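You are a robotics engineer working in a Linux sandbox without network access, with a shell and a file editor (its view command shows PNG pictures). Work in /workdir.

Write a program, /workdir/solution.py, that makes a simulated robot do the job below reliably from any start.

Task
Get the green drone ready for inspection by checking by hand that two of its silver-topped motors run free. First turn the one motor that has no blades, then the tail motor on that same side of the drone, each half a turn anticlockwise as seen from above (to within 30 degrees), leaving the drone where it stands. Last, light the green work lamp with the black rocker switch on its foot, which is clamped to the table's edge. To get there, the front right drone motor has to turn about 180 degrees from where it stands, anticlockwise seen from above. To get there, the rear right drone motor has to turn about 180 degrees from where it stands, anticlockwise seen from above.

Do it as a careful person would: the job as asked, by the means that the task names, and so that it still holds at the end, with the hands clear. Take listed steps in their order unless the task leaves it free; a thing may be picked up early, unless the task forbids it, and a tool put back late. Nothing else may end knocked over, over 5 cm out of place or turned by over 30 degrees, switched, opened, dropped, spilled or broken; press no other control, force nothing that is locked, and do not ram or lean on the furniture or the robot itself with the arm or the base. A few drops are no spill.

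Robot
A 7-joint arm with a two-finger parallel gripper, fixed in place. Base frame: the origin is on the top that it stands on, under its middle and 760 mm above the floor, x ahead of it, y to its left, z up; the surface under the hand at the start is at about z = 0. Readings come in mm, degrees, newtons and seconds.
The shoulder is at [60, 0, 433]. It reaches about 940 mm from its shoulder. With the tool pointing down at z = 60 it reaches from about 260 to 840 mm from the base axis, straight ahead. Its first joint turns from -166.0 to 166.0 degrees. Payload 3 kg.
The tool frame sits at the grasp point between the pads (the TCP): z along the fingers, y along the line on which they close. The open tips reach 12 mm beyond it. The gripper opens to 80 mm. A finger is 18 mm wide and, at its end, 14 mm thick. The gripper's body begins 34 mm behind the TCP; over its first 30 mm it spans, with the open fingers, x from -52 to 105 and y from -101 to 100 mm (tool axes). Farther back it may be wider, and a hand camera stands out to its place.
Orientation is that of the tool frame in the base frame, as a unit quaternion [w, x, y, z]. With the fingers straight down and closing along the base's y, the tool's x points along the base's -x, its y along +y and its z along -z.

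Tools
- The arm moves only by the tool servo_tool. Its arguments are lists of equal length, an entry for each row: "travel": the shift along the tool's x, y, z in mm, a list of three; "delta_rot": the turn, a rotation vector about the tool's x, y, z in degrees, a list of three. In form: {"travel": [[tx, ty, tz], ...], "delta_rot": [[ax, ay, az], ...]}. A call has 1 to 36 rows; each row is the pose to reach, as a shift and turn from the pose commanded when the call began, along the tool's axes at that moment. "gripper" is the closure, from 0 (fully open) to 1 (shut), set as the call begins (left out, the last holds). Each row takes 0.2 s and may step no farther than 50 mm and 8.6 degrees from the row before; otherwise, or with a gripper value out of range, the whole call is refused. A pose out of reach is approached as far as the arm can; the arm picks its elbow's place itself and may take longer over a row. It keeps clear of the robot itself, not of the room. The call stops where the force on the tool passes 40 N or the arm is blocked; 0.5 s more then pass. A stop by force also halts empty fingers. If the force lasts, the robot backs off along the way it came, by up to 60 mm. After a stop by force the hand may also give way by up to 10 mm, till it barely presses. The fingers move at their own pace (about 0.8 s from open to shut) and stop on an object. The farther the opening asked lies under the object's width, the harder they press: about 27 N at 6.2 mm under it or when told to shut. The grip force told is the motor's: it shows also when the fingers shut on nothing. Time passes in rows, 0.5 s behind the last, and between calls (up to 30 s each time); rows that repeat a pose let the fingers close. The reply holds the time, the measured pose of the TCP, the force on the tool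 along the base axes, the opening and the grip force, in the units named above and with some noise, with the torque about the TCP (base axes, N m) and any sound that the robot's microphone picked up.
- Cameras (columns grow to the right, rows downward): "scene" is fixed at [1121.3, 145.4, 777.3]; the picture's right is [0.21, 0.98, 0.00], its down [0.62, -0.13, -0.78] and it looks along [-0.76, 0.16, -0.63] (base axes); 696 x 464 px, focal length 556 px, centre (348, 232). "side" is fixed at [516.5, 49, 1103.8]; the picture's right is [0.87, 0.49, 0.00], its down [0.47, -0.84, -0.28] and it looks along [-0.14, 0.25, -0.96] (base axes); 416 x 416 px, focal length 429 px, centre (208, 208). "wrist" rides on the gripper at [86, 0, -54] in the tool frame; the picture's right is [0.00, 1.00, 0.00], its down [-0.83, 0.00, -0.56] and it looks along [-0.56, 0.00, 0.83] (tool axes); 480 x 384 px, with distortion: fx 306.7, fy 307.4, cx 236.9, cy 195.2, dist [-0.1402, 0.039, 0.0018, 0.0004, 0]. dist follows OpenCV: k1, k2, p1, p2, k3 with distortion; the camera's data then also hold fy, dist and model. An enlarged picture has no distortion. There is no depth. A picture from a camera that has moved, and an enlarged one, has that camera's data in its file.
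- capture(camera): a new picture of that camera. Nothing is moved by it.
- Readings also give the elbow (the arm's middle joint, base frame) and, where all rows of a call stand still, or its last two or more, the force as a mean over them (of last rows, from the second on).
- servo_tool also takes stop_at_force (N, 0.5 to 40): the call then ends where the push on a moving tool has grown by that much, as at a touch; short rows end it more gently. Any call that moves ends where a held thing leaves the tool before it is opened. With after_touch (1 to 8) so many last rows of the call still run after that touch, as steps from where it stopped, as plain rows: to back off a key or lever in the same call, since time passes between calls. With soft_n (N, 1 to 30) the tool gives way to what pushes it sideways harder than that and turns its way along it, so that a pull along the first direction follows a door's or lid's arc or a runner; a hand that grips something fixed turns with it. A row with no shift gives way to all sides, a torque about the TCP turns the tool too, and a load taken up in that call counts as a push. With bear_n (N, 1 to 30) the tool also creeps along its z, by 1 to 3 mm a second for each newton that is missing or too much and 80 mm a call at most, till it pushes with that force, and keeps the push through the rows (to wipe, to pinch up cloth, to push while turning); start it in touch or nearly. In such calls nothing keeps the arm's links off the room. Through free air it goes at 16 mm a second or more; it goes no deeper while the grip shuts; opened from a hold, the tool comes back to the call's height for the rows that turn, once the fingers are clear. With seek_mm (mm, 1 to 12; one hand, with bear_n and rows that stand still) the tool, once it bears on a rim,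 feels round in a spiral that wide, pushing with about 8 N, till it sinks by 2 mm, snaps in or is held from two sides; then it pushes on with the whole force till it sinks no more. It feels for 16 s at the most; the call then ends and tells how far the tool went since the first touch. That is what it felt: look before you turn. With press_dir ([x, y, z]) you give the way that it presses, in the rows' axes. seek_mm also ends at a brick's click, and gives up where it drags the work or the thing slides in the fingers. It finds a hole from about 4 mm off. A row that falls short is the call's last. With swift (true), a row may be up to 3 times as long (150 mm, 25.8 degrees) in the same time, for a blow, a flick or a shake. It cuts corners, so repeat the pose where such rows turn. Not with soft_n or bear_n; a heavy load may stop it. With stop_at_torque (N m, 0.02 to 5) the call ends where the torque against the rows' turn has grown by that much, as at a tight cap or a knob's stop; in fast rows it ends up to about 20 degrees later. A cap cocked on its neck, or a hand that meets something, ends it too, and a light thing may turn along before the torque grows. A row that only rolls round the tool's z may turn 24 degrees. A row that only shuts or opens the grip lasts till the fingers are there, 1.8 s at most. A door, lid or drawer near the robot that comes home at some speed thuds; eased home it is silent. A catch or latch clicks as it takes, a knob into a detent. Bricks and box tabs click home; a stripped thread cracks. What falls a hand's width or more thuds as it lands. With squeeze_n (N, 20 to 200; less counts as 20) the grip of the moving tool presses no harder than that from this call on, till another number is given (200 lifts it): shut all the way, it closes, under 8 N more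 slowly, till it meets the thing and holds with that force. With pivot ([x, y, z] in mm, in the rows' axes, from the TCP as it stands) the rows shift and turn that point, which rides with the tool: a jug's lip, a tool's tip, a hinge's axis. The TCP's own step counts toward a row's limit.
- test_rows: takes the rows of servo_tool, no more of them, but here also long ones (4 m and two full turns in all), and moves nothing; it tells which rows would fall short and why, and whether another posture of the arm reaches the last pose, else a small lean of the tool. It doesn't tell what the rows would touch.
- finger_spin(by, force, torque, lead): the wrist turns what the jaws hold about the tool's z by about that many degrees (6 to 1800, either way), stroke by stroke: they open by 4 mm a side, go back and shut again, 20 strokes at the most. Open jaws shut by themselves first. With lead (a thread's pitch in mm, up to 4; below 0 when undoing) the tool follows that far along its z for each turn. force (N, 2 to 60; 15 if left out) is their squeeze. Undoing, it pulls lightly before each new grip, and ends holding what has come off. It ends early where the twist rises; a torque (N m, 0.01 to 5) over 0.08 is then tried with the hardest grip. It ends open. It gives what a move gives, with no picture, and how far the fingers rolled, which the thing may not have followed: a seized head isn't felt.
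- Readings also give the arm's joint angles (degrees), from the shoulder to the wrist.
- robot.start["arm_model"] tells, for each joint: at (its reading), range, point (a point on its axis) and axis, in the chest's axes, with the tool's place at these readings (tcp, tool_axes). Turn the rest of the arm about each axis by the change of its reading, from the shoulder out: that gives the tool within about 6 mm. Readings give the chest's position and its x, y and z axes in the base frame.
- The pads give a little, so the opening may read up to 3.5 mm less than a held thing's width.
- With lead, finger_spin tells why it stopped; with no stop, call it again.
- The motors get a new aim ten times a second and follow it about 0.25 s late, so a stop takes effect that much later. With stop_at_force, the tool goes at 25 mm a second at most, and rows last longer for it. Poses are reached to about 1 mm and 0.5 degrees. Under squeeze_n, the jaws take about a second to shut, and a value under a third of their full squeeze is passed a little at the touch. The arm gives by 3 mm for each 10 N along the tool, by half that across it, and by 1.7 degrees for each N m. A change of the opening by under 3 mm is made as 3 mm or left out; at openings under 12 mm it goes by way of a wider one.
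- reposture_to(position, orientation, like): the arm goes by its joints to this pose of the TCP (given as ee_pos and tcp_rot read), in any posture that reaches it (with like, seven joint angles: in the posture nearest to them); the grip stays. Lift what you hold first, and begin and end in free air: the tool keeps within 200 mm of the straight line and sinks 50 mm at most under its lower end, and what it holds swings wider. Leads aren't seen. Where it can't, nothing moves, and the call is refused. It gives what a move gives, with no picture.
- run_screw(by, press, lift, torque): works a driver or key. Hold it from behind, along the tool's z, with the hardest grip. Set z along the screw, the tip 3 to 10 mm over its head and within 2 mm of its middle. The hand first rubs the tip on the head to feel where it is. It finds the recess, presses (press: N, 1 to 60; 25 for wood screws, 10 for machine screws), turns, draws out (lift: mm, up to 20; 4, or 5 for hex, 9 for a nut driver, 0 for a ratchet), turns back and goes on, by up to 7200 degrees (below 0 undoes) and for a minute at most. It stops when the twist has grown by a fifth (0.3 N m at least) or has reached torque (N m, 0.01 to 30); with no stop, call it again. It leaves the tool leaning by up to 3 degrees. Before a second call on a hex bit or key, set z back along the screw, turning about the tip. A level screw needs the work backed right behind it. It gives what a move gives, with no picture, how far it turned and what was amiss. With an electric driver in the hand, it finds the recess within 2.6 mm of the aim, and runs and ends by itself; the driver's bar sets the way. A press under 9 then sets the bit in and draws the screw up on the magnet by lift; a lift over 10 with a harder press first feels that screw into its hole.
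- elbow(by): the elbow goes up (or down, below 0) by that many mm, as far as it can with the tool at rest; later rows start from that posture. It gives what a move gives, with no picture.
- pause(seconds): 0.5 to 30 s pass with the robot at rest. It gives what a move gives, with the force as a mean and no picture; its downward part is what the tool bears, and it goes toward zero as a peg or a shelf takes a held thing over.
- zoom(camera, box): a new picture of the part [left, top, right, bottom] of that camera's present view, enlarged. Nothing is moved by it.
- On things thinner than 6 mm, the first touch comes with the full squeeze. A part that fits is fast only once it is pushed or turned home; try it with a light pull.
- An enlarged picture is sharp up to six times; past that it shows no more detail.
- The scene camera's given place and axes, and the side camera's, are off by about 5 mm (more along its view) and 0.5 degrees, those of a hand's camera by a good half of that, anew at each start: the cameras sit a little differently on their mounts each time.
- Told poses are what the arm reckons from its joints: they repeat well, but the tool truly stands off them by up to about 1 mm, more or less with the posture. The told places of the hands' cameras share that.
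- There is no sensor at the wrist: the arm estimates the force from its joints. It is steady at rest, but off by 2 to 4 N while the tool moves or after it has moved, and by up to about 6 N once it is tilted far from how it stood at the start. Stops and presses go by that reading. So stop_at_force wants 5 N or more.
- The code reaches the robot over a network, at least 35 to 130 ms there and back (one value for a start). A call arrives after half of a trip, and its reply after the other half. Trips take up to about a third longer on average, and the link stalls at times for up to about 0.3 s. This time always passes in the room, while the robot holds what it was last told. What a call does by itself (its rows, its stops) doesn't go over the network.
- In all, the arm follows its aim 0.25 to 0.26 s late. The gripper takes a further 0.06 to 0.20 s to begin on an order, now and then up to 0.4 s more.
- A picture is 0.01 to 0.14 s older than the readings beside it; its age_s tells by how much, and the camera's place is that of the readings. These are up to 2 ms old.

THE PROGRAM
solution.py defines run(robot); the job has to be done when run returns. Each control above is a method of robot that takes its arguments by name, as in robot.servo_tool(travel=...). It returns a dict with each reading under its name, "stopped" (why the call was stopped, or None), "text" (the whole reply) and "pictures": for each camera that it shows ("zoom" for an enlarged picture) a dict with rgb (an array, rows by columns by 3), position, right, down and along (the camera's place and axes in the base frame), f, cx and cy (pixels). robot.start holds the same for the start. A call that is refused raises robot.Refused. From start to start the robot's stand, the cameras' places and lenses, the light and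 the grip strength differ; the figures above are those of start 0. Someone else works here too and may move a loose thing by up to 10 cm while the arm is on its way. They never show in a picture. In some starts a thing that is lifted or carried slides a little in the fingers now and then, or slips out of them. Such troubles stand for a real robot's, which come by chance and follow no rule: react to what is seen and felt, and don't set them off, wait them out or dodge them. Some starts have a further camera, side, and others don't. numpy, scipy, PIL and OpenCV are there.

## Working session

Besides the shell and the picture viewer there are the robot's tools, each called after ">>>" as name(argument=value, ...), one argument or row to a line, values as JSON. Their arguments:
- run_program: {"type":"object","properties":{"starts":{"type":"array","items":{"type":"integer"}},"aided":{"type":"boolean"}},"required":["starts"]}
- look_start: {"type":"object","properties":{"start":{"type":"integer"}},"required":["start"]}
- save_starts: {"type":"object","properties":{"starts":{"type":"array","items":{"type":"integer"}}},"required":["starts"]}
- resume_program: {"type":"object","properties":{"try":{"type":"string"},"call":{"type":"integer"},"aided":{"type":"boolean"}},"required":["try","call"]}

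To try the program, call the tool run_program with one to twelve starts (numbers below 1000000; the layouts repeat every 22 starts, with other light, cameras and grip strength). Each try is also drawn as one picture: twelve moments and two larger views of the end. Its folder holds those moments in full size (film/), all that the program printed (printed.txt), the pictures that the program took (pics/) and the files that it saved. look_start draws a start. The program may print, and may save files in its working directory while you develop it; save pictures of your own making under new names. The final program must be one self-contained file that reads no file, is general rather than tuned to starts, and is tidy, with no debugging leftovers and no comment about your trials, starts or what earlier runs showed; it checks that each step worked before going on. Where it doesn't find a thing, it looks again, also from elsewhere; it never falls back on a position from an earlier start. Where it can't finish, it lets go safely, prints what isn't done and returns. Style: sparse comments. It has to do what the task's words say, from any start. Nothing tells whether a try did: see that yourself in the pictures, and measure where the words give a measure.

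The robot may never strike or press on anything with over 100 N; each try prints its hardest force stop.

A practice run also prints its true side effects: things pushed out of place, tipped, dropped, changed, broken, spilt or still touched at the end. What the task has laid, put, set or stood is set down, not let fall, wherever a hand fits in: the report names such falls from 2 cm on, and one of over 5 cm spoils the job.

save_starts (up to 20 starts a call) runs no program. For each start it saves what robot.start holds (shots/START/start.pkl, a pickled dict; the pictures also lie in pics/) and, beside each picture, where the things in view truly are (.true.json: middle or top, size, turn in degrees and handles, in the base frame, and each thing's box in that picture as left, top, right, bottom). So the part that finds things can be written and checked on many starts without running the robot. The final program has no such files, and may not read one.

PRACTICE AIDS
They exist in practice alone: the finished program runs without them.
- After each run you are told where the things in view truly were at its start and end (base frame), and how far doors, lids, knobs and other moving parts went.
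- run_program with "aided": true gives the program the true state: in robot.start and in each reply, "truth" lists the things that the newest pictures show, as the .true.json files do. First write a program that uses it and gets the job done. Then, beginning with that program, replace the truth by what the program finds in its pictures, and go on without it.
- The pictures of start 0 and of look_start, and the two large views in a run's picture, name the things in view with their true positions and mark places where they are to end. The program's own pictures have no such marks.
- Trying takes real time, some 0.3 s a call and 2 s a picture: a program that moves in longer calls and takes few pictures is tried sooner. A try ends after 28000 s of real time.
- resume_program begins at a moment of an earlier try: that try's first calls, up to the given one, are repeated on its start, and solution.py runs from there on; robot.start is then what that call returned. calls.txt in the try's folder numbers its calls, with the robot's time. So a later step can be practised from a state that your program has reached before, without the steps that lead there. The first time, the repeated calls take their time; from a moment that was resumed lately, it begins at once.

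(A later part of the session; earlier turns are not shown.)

>>> run_program(
  starts=[206,207,208,209,210,211],
)

```text
start 206: the program ran to its end; ended at 155 s after 106 calls; force stops 0; side effects: none; picture: runs/026_start206/film.png
truly, at the start (base frame, mm): front right drone motor middle [445.0, 48.0, 48.0], turned to 0.0 degrees (shut 0.0, open 360.0); rear right drone motor middle [482.0, -70.0, 34.0], turned to 0.0 degrees (shut 0.0, open 360.0); work lamp switch middle [570.0, 610.0, 28.0], turned to -0.0 degrees (shut 0.0, open 20.0); plain right-hand rear propeller middle [473.0, -86.0, 42.0], turned to 0.0 degrees (shut 0.0, open 360.0); plain right-hand rear propeller middle [473.0, -86.0, 40.0], turned to 0.0 degrees (shut 0.0, open 360.0); drone power button middle [377.0, 1.0, 44.0], slid to -0.0 (shut 0.0, open 2.0); rear right drone arm middle [459.0, -64.0, 26.0], turned to 52.0 degrees (shut 0.0, open 52.0); front right drone arm middle [437.0, 43.0, 35.0], turned to 90.0 degrees (shut 0.0, open 90.0); green drone middle [384.0, -21.0, 22.0], turned 108.0 degrees; battery catch middle [530.0, 4.0, 18.0], slid to -0.0 (shut 0.0, open 2.0); drone battery flap middle [403.0, -81.0, 19.0], turned to -0.0 degrees (shut 0.0, open 115.0); drone battery middle [498.0, 8.0, 10.0], turned -6.0 degrees; lens filter middle [510.0, 52.0, 22.0], turned 21.0 degrees; plain right-hand front propeller middle [307.0, -16.0, 54.0], turned to -0.0 degrees (shut 0.0, open 360.0); plain right-hand front propeller middle [303.0, -16.0, 56.0], turned to -0.0 degrees (shut 0.0, open 360.0); lens filter middle [498.0, 82.0, 23.0], turned 21.0 degrees
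truly, at the end (base frame, mm): front right drone motor middle [437.0, 51.0, 48.0], turned to 177.5 degrees (shut 0.0, open 360.0); work lamp switch middle [570.0, 610.0, 28.0], turned to 20.0 degrees (shut 0.0, open 20.0); green work lamp plug middle [573.0, 450.0, 58.0], turned -90.0 degrees; pen middle [425.0, 420.0, 5.0], turned -98.0 degrees; rubber stamp middle [380.0, 540.0, 39.0], turned -10.0 degrees; dusting brush middle [355.0, 410.0, 8.0], turned -87.0 degrees; green work lamp cord middle [548.0, 502.0, 6.0]; throttle stick middle [231.0, 440.0, 50.0], turned to -0.0 degrees (shut 0.0, open 25.0); yaw stick middle [245.0, 325.0, 50.0], turned to -0.0 degrees (shut 0.0, open 25.0); ink pad middle [420.0, 650.0, 8.0], turned -90.0 degrees; camera tilt slider middle [215.0, 395.0, 36.0], slid to 0.0 (shut 0.0, open 32.0); black usb plug middle [539.0, 292.0, 4.0], turned 130.0 degrees; drone remote middle [225.0, 381.0, 16.0], turned -83.0 degrees; remote's POWER button middle [186.0, 432.0, 33.0], slid to -0.0 (shut 0.0, open 2.0); remote's MOTORS button middle [190.0, 404.0, 33.0], slid to -0.0 (shut 0.0, open 2.0); remote's LEVEL button middle [193.0, 377.0, 33.0], slid to -0.0 (shut 0.0, open 2.0)
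truly, parts that move: front right drone motor turns from 0 (shut) to 360 (open) degrees: 0 at the start, -1.2 to 177.5 on the way, 177.5 at the end; rear right drone motor turns from 0 (shut) to 360 (open) degrees: 0 at the start, 0 to 179.3 on the way, 179.3 at the end; work lamp switch turns from 0 (shut) to 20 (open) degrees: -0 at the start, -0 to 20 on the way, 20 at the end; plain right-hand rear propeller turns from 0 (shut) to 360 (open) degrees: 0 at the start, 0 to 0 on the way, 0 at the end; plain right-hand rear propeller turns from 0 (shut) to 360 (open) degrees: 0 at the start, 0 to 0 on the way, 0 at the end; drone power button slides from 0 (shut) to 2 (open) mm: -0 at the start, -0 to -0 on the way, -0 at the end; rear right drone arm turns from 0 (shut) to 52 (open) degrees: 52 at the start, 51.7 to 52 on the way, 51.8 at the end; front right drone arm turns from 0 (shut) to 90 (open) degrees: 90 at the start, 89.2 to 90 on the way, 89.8 at the end

start 207: the program ran to its end; ended at 155 s after 107 calls; force stops 0; side effects: none; picture: runs/026_start207/film.png
truly, at the start (base frame, mm): front right drone motor middle [445.0, 98.0, 48.0], turned to 0.0 degrees (shut 0.0, open 360.0); rear right drone motor middle [482.0, -20.0, 34.0], turned to 0.0 degrees (shut 0.0, open 360.0); work lamp switch middle [570.0, 660.0, 28.0], turned to -0.0 degrees (shut 0.0, open 20.0); yaw stick middle [245.0, 375.0, 50.0], turned to -0.0 degrees (shut 0.0, open 25.0); remote's PHOTO button middle [200.0, 371.0, 33.0], slid to -0.0 (shut 0.0, open 2.0); remote's COMPASS button middle [197.0, 399.0, 33.0], slid to -0.0 (shut 0.0, open 2.0); remote's LEVEL button middle [193.0, 427.0, 33.0], slid to -0.0 (shut 0.0, open 2.0); camera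 tilt slider middle [215.0, 445.0, 36.0], slid to 0.0 (shut 0.0, open 32.0); throttle stick middle [231.0, 490.0, 50.0], turned to -0.0 degrees (shut 0.0, open 25.0); remote's MOTORS button middle [190.0, 454.0, 33.0], slid to -0.0 (shut 0.0, open 2.0); remote's POWER button middle [186.0, 482.0, 33.0], slid to -0.0 (shut 0.0, open 2.0); drone remote middle [225.0, 431.0, 16.0], turned -83.0 degrees; dusting brush middle [355.0, 460.0, 8.0], turned -87.0 degrees
truly, at the end (base frame, mm): front right drone motor middle [445.0, 100.0, 48.0], turned to 179.1 degrees (shut 0.0, open 360.0); rear right drone motor middle [483.0, -18.0, 34.0], turned to 179.2 degrees (shut 0.0, open 360.0); work lamp switch middle [570.0, 660.0, 28.0], turned to 20.0 degrees (shut 0.0, open 20.0); green work lamp plug middle [573.0, 500.0, 58.0], turned -90.0 degrees; pen middle [425.0, 470.0, 5.0], turned -98.0 degrees; rubber stamp middle [380.0, 590.0, 39.0], turned -10.0 degrees; dusting brush middle [355.0, 460.0, 8.0], turned -87.0 degrees; green work lamp cord middle [548.0, 552.0, 6.0]; throttle stick middle [231.0, 490.0, 50.0], turned to -0.0 degrees (shut 0.0, open 25.0); black usb plug middle [539.0, 342.0, 4.0], turned 130.0 degrees; yaw stick middle [245.0, 375.0, 50.0], turned to -0.0 degrees (shut 0.0, open 25.0); ink pad middle [420.0, 700.0, 8.0], turned -90.0 degrees; drone remote middle [225.0, 431.0, 16.0], turned -83.0 degrees; blue pry stick middle [454.0, 253.0, 3.0], turned 99.0 degrees; black usb lead middle [536.0, 267.0, 2.0]; service card middle [250.0, 680.0, 0.0], turned -86.0 degrees
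truly, parts that move: front right drone motor turns from 0 (shut) to 360 (open) degrees: 0 at the start, -0.1 to 179.1 on the way, 179.1 at the end; rear right drone motor turns from 0 (shut) to 360 (open) degrees: 0 at the start, 0 to 179.2 on the way, 179.2 at the end; work lamp switch turns from 0 (shut) to 20 (open) degrees: -0 at the start, -0 to 20 on the way, 20 at the end; yaw stick turns from 0 (shut) to 25 (open) degrees: -0 at the start, -0 to -0 on the way, -0 at the end; remote's PHOTO button slides from 0 (shut) to 2 (open) mm: -0 at the start, -0 to -0 on the way, -0 at the end; remote's COMPASS button slides from 0 (shut) to 2 (open) mm: -0 at the start, -0 to -0 on the way, -0 at the end; remote's LEVEL button slides from 0 (shut) to 2 (open) mm: -0 at the start, -0 to -0 on the way, -0 at the end; camera tilt slider slides from 0 (shut) to 32 (open) mm: 0 at the start, 0 to 0 on the way, 0 at the end

start 208: the program ran to its end; ended at 151 s after 106 calls; force stops 0; side effects: none; picture: runs/026_start208/film.png
truly, at the start (base frame, mm): front right drone motor middle [445.0, -2.0, 48.0], turned to 0.0 degrees (shut 0.0, open 360.0); rear right drone motor middle [482.0, -120.0, 34.0], turned to 0.0 degrees (shut 0.0, open 360.0); work lamp switch middle [570.0, 560.0, 28.0], turned to -0.0 degrees (shut 0.0, open 20.0); yaw stick middle [245.0, 275.0, 50.0], turned to -0.0 degrees (shut 0.0, open 25.0); remote's PHOTO button middle [200.0, 271.0, 33.0], slid to -0.0 (shut 0.0, open 2.0); remote's COMPASS button middle [197.0, 299.0, 33.0], slid to -0.0 (shut 0.0, open 2.0); throttle stick middle [231.0, 390.0, 50.0], turned to -0.0 degrees (shut 0.0, open 25.0); dusting brush middle [355.0, 360.0, 8.0], turned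 -87.0 degrees; drone remote middle [225.0, 331.0, 16.0], turned -83.0 degrees; remote's MOTORS button middle [190.0, 354.0, 33.0], slid to -0.0 (shut 0.0, open 2.0); blue pry stick middle [454.0, 153.0, 3.0], turned 99.0 degrees; pen middle [425.0, 370.0, 5.0], turned -98.0 degrees; small black plug middle [472.0, 122.0, 3.0], turned -155.0 degrees; white usb lead middle [426.0, 71.0, 7.0]; white usb plug middle [463.0, 99.0, 4.0], turned 15.0 degrees; small white plug middle [444.0, 78.0, 3.0], turned -41.0 degrees
truly, at the end (base frame, mm): front right drone motor middle [440.0, 1.0, 48.0], turned to 177.2 degrees (shut 0.0, open 360.0); rear right drone motor middle [481.0, -116.0, 34.0], turned to 178.4 degrees (shut 0.0, open 360.0); work lamp switch middle [570.0, 560.0, 28.0], turned to 20.0 degrees (shut 0.0, open 20.0); rubber stamp middle [380.0, 490.0, 39.0], turned -10.0 degrees; green work lamp plug middle [573.0, 400.0, 58.0], turned -90.0 degrees; pen middle [425.0, 370.0, 5.0], turned -98.0 degrees; dusting brush middle [355.0, 360.0, 8.0], turned -87.0 degrees; green work lamp cord middle [547.0, 452.0, 6.0]; throttle stick middle [231.0, 390.0, 50.0], turned to -0.0 degrees (shut 0.0, open 25.0); ink pad middle [420.0, 600.0, 8.0], turned -90.0 degrees; yaw stick middle [245.0, 275.0, 50.0], turned to -0.0 degrees (shut 0.0, open 25.0); black usb plug middle [539.0, 242.0, 4.0], turned 130.0 degrees; drone remote middle [225.0, 331.0, 16.0], turned -83.0 degrees; remote's MOTORS button middle [190.0, 354.0, 33.0], slid to -0.0 (shut 0.0, open 2.0); remote's COMPASS button middle [197.0, 299.0, 33.0], slid to -0.0 (shut 0.0, open 2.0); service card middle [250.0, 580.0, 0.0], turned -86.0 degrees
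truly, parts that move: front right drone motor turns from 0 (shut) to 360 (open) degrees: 0 at the start, 0 to 177.2 on the way, 177.2 at the end; rear right drone motor turns from 0 (shut) to 360 (open) degrees: 0 at the start, 0 to 178.5 on the way, 178.4 at the end; work lamp switch turns from 0 (shut) to 20 (open) degrees: -0 at the start, -0 to 20 on the way, 20 at the end; yaw stick turns from 0 (shut) to 25 (open) degrees: -0 at the start, -0 to -0 on the way, -0 at the end; remote's PHOTO button slides from 0 (shut) to 2 (open) mm: -0 at the start, -0 to -0 on the way, -0 at the end; remote's COMPASS button slides from 0 (shut) to 2 (open) mm: -0 at the start, -0 to -0 on the way, -0 at the end; throttle stick turns from 0 (shut) to 25 (open) degrees: -0 at the start, -0 to -0 on the way, -0 at the end; remote's MOTORS button slides from 0 (shut) to 2 (open) mm: -0 at the start, -0 to -0 on the way, -0 at the end

start 209: the program ran to its end; ended at 153 s after 107 calls; force stops 0; side effects: none; picture: runs/026_start209/film.png
truly, at the start (base frame, mm): front right drone motor middle [445.0, 48.0, 48.0], turned to 0.0 degrees (shut 0.0, open 360.0); work lamp switch middle [570.0, 610.0, 28.0], turned to -0.0 degrees (shut 0.0, open 20.0); yaw stick middle [245.0, 325.0, 50.0], turned to -0.0 degrees (shut 0.0, open 25.0); green work lamp plug middle [573.0, 450.0, 58.0], turned -90.0 degrees; dusting brush middle [355.0, 410.0, 8.0], turned -87.0 degrees; pen middle [425.0, 420.0, 5.0], turned -98.0 degrees; throttle stick middle [231.0, 440.0, 50.0], turned to -0.0 degrees (shut 0.0, open 25.0); black usb plug middle [539.0, 292.0, 4.0], turned 130.0 degrees; blue pry stick middle [454.0, 203.0, 3.0], turned 99.0 degrees;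 rubber stamp middle [380.0, 540.0, 39.0], turned -10.0 degrees; drone remote middle [225.0, 381.0, 16.0], turned -83.0 degrees; black usb lead middle [536.0, 217.0, 2.0]; small black plug middle [472.0, 172.0, 3.0], turned -155.0 degrees; white usb plug middle [463.0, 149.0, 4.0], turned 15.0 degrees; green work lamp cord middle [548.0, 502.0, 6.0]; small screwdriver middle [490.0, 145.0, 4.0], turned 24.0 degrees
truly, at the end (base frame, mm): front right drone motor middle [441.0, 49.0, 48.0], turned to 179.2 degrees (shut 0.0, open 360.0); work lamp switch middle [570.0, 610.0, 28.0], turned to 20.0 degrees (shut 0.0, open 20.0); green work lamp plug middle [573.0, 450.0, 58.0], turned -90.0 degrees; pen middle [425.0, 420.0, 5.0], turned -98.0 degrees; rubber stamp middle [380.0, 540.0, 39.0], turned -10.0 degrees; dusting brush middle [355.0, 410.0, 8.0], turned -87.0 degrees; green work lamp cord middle [548.0, 502.0, 6.0]; throttle stick middle [231.0, 440.0, 50.0], turned to -0.0 degrees (shut 0.0, open 25.0); black usb plug middle [539.0, 292.0, 4.0], turned 130.0 degrees; yaw stick middle [245.0, 325.0, 50.0], turned to -0.0 degrees (shut 0.0, open 25.0); ink pad middle [420.0, 650.0, 8.0], turned -90.0 degrees; drone remote middle [225.0, 381.0, 16.0], turned -83.0 degrees; blue pry stick middle [454.0, 203.0, 3.0], turned 99.0 degrees; black usb lead middle [536.0, 217.0, 2.0]; service card middle [250.0, 630.0, 0.0], turned -86.0 degrees; white usb plug middle [463.0, 149.0, 4.0], turned 15.0 degrees
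truly, parts that move: front right drone motor turns from 0 (shut) to 360 (open) degrees: 0 at the start, -0.4 to 179.2 on the way, 179.2 at the end; work lamp switch turns from 0 (shut) to 20 (open) degrees: -0 at the start, -0 to 20 on the way, 20 at the end; yaw stick turns from 0 (shut) to 25 (open) degrees: -0 at the start, -0 to -0 on the way, -0 at the end; throttle stick turns from 0 (shut) to 25 (open) degrees: -0 at the start, -0 to -0 on the way, -0 at the end; front left drone arm turns from 0 (shut) to 90 (open) degrees: 90 at the start, 90 to 90 on the way, 90 at the end; plain right-hand front propeller turns from 0 (shut) to 360 (open) degrees: -0 at the start, -0 to -0 on the way, -0 at the end; plain right-hand front propeller turns from 0 (shut) to 360 (open) degrees: -0 at the start, -0 to -0 on the way, -0 at the end; front right drone arm turns from 0 (shut) to 90 (open) degrees: 90 at the start, 88.9 to 90 on the way, 90 at the end

start 210: the program ran to its end; ended at 164 s after 110 calls; force stops 0; side effects: none; picture: runs/026_start210/film.png
truly, at the start (base frame, mm): front right drone motor middle [445.0, 98.0, 48.0], turned to 0.0 degrees (shut 0.0, open 360.0); rear right drone motor middle [482.0, -20.0, 34.0], turned to 0.0 degrees (shut 0.0, open 360.0); work lamp switch middle [570.0, 660.0, 28.0], turned to -0.0 degrees (shut 0.0, open 20.0); throttle stick middle [231.0, 490.0, 50.0], turned to -0.0 degrees (shut 0.0, open 25.0); yaw stick middle [245.0, 375.0, 50.0], turned to -0.0 degrees (shut 0.0, open 25.0); camera tilt slider middle [215.0, 445.0, 36.0], slid to 0.0 (shut 0.0, open 32.0); remote's MOTORS button middle [190.0, 454.0, 33.0], slid to -0.0 (shut 0.0, open 2.0); remote's POWER button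 middle [186.0, 482.0, 33.0], slid to -0.0 (shut 0.0, open 2.0); remote's LEVEL button middle [193.0, 427.0, 33.0], slid to -0.0 (shut 0.0, open 2.0); remote's COMPASS button middle [197.0, 399.0, 33.0], slid to -0.0 (shut 0.0, open 2.0); remote's PHOTO button middle [200.0, 371.0, 33.0], slid to -0.0 (shut 0.0, open 2.0); drone remote middle [225.0, 431.0, 16.0], turned -83.0 degrees; dusting brush middle [355.0, 460.0, 8.0], turned -87.0 degrees; rubber stamp middle [380.0, 590.0, 39.0], turned -10.0 degrees; pen middle [425.0, 470.0, 5.0], turned -98.0 degrees; service card middle [250.0, 680.0, 0.0], turned -86.0 degrees
truly, at the end (base frame, mm): front right drone motor middle [443.0, 101.0, 48.0], turned to 179.5 degrees (shut 0.0, open 360.0); work lamp switch middle [570.0, 660.0, 28.0], turned to 20.0 degrees (shut 0.0, open 20.0); green work lamp plug middle [573.0, 500.0, 58.0], turned -90.0 degrees; pen middle [425.0, 470.0, 5.0], turned -98.0 degrees; rubber stamp middle [380.0, 590.0, 39.0], turned -10.0 degrees; dusting brush middle [355.0, 460.0, 8.0], turned -87.0 degrees; green work lamp cord middle [548.0, 552.0, 6.0]; black usb plug middle [539.0, 342.0, 4.0], turned 130.0 degrees; ink pad middle [420.0, 700.0, 8.0], turned -90.0 degrees; yaw stick middle [245.0, 375.0, 50.0], turned to -0.0 degrees (shut 0.0, open 25.0); drone remote middle [225.0, 431.0, 16.0], turned -83.0 degrees; black usb lead middle [536.0, 267.0, 2.0]; blue pry stick middle [454.0, 253.0, 3.0], turned 99.0 degrees; service card middle [250.0, 680.0, 0.0], turned -86.0 degrees; small black plug middle [472.0, 222.0, 3.0], turned -155.0 degrees; white usb plug middle [463.0, 199.0, 4.0], turned 15.0 degrees
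truly, parts that move: front right drone motor turns from 0 (shut) to 360 (open) degrees: 0 at the start, -0.3 to 179.5 on the way, 179.5 at the end; rear right drone motor turns from 0 (shut) to 360 (open) degrees: 0 at the start, 0 to 180.1 on the way, 180.1 at the end; work lamp switch turns from 0 (shut) to 20 (open) degrees: -0 at the start, -0 to 20 on the way, 20 at the end; throttle stick turns from 0 (shut) to 25 (open) degrees: -0 at the start, -0 to -0 on the way, -0 at the end; yaw stick turns from 0 (shut) to 25 (open) degrees: -0 at the start, -0 to -0 on the way, -0 at the end; camera tilt slider slides from 0 (shut) to 32 (open) mm: 0 at the start, 0 to 0 on the way, 0 at the end; remote's MOTORS button slides from 0 (shut) to 2 (open) mm: -0 at the start, -0 to -0 on the way, -0 at the end; remote's POWER button slides from 0 (shut) to 2 (open) mm: -0 at the start, -0 to -0 on the way, -0 at the end

start 211: the program ran to its end; ended at 157 s after 109 calls; force stops 0; side effects: none; picture: runs/026_start211/film.png
truly, at the start (base frame, mm): front right drone motor middle [445.0, -2.0, 48.0], turned to 0.0 degrees (shut 0.0, open 360.0); rear right drone motor middle [482.0, -120.0, 34.0], turned to 0.0 degrees (shut 0.0, open 360.0); work lamp switch middle [570.0, 560.0, 28.0], turned to -0.0 degrees (shut 0.0, open 20.0); plain right-hand rear propeller middle [473.0, -136.0, 42.0], turned to 0.0 degrees (shut 0.0, open 360.0); plain right-hand rear propeller middle [473.0, -136.0, 40.0], turned to 0.0 degrees (shut 0.0, open 360.0); rear right drone arm middle [459.0, -114.0, 26.0], turned to 52.0 degrees (shut 0.0, open 52.0); dotted left-hand rear propeller middle [348.0, -176.0, 42.0], turned to -0.0 degrees (shut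 0.0, open 360.0); dotted left-hand rear propeller middle [348.0, -175.0, 40.0], turned to -0.0 degrees (shut 0.0, open 360.0); drone power button middle [377.0, -49.0, 44.0], slid to -0.0 (shut 0.0, open 2.0); drone battery flap middle [403.0, -131.0, 19.0], turned to -0.0 degrees (shut 0.0, open 115.0); green drone middle [384.0, -71.0, 22.0], turned 108.0 degrees; rear left drone motor middle [331.0, -167.0, 34.0], turned to -0.0 degrees (shut 0.0, open 360.0); rear left drone arm middle [347.0, -150.0, 26.0], turned to 52.0 degrees (shut 0.0, open 52.0); plain right-hand front propeller middle [307.0, -66.0, 54.0], turned to -0.0 degrees (shut 0.0, open 360.0); plain right-hand front propeller middle [303.0, -66.0, 56.0], turned to -0.0 degrees (shut 0.0, open 360.0); front right drone arm middle [437.0, -7.0, 35.0], turned to 90.0 degrees (shut 0.0, open 90.0)
truly, at the end (base frame, mm): work lamp switch middle [570.0, 560.0, 28.0], turned to 20.0 degrees (shut 0.0, open 20.0); green work lamp plug middle [573.0, 400.0, 58.0], turned -90.0 degrees; rubber stamp middle [380.0, 490.0, 39.0], turned -10.0 degrees; pen middle [425.0, 370.0, 5.0], turned -98.0 degrees; dusting brush middle [355.0, 360.0, 8.0], turned -87.0 degrees; green work lamp cord middle [547.0, 452.0, 6.0]; throttle stick middle [231.0, 390.0, 50.0], turned to -0.0 degrees (shut 0.0, open 25.0); ink pad middle [420.0, 600.0, 8.0], turned -90.0 degrees; yaw stick middle [245.0, 275.0, 50.0], turned to -0.0 degrees (shut 0.0, open 25.0); black usb plug middle [539.0, 242.0, 4.0], turned 130.0 degrees; camera tilt slider middle [215.0, 345.0, 36.0], slid to 0.0 (shut 0.0, open 32.0); drone remote middle [225.0, 331.0, 16.0], turned -83.0 degrees; remote's POWER button middle [186.0, 382.0, 33.0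], slid to -0.0 (shut 0.0, open 2.0); remote's MOTORS button middle [190.0, 354.0, 33.0], slid to -0.0 (shut 0.0, open 2.0); remote's LEVEL button middle [193.0, 327.0, 33.0], slid to -0.0 (shut 0.0, open 2.0); remote's COMPASS button middle [197.0, 299.0, 33.0], slid to -0.0 (shut 0.0, open 2.0)
truly, parts that move: front right drone motor turns from 0 (shut) to 360 (open) degrees: 0 at the start, -0.1 to 179.3 on the way, 179.3 at the end; rear right drone motor turns from 0 (shut) to 360 (open) degrees: 0 at the start, 0 to 177.7 on the way, 177.7 at the end; work lamp switch turns from 0 (shut) to 20 (open) degrees: -0 at the start, -0 to 20 on the way, 20 at the end; plain right-hand rear propeller turns from 0 (shut) to 360 (open) degrees: 0 at the start, 0 to 0 on the way, 0 at the end; plain right-hand rear propeller turns from 0 (shut) to 360 (open) degrees: 0 at the start, 0 to 0 on the way, 0 at the end; rear right drone arm turns from 0 (shut) to 52 (open) degrees: 52 at the start, 51.1 to 52 on the way, 51.8 at the end; dotted left-hand rear propeller turns from 0 (shut) to 360 (open) degrees: -0 at the start, -0 to -0 on the way, -0 at the end; dotted left-hand rear propeller turns from 0 (shut) to 360 (open) degrees: -0 at the start, -0 to -0 on the way, -0 at the end
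```

```bash
cd /workdir && md5sum solution.py runs/02[56]_start*/solution.py | cut -c1-32 | sort | uniq -c; cat runs/02[56]_start*/printed.txt | wc -c; grep -n "open(\|pickle\|truth\|print(" solution.py
```

```text
     13 bac2837058a5cccdfe4d495ebba7c459
0
645:        print("Not done: %s; %s." % (", ".join(name for name, _ in steps), trouble))
```

View /workdir/runs/026_start211/film.png

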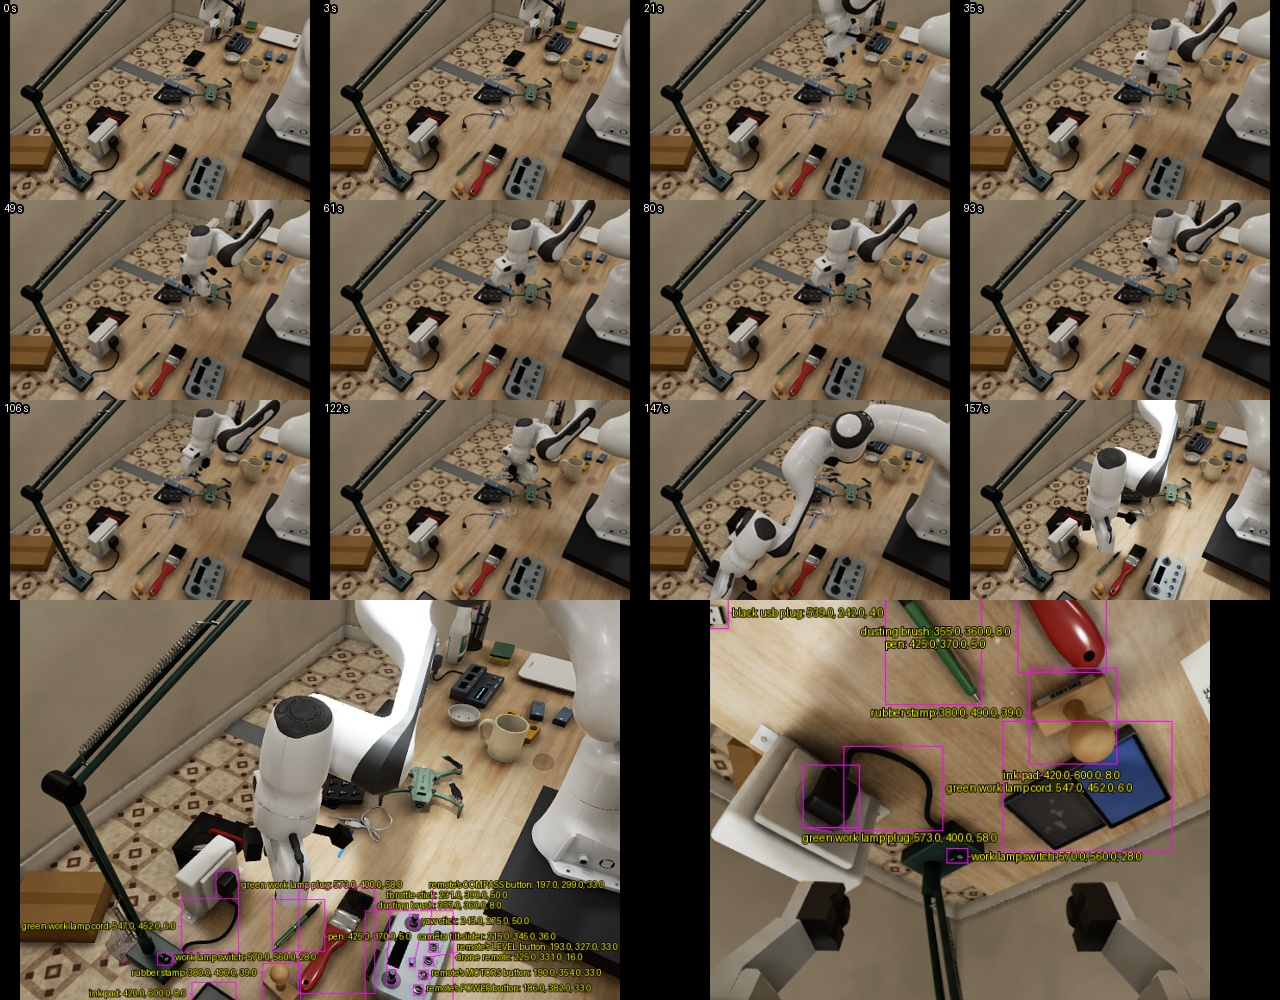

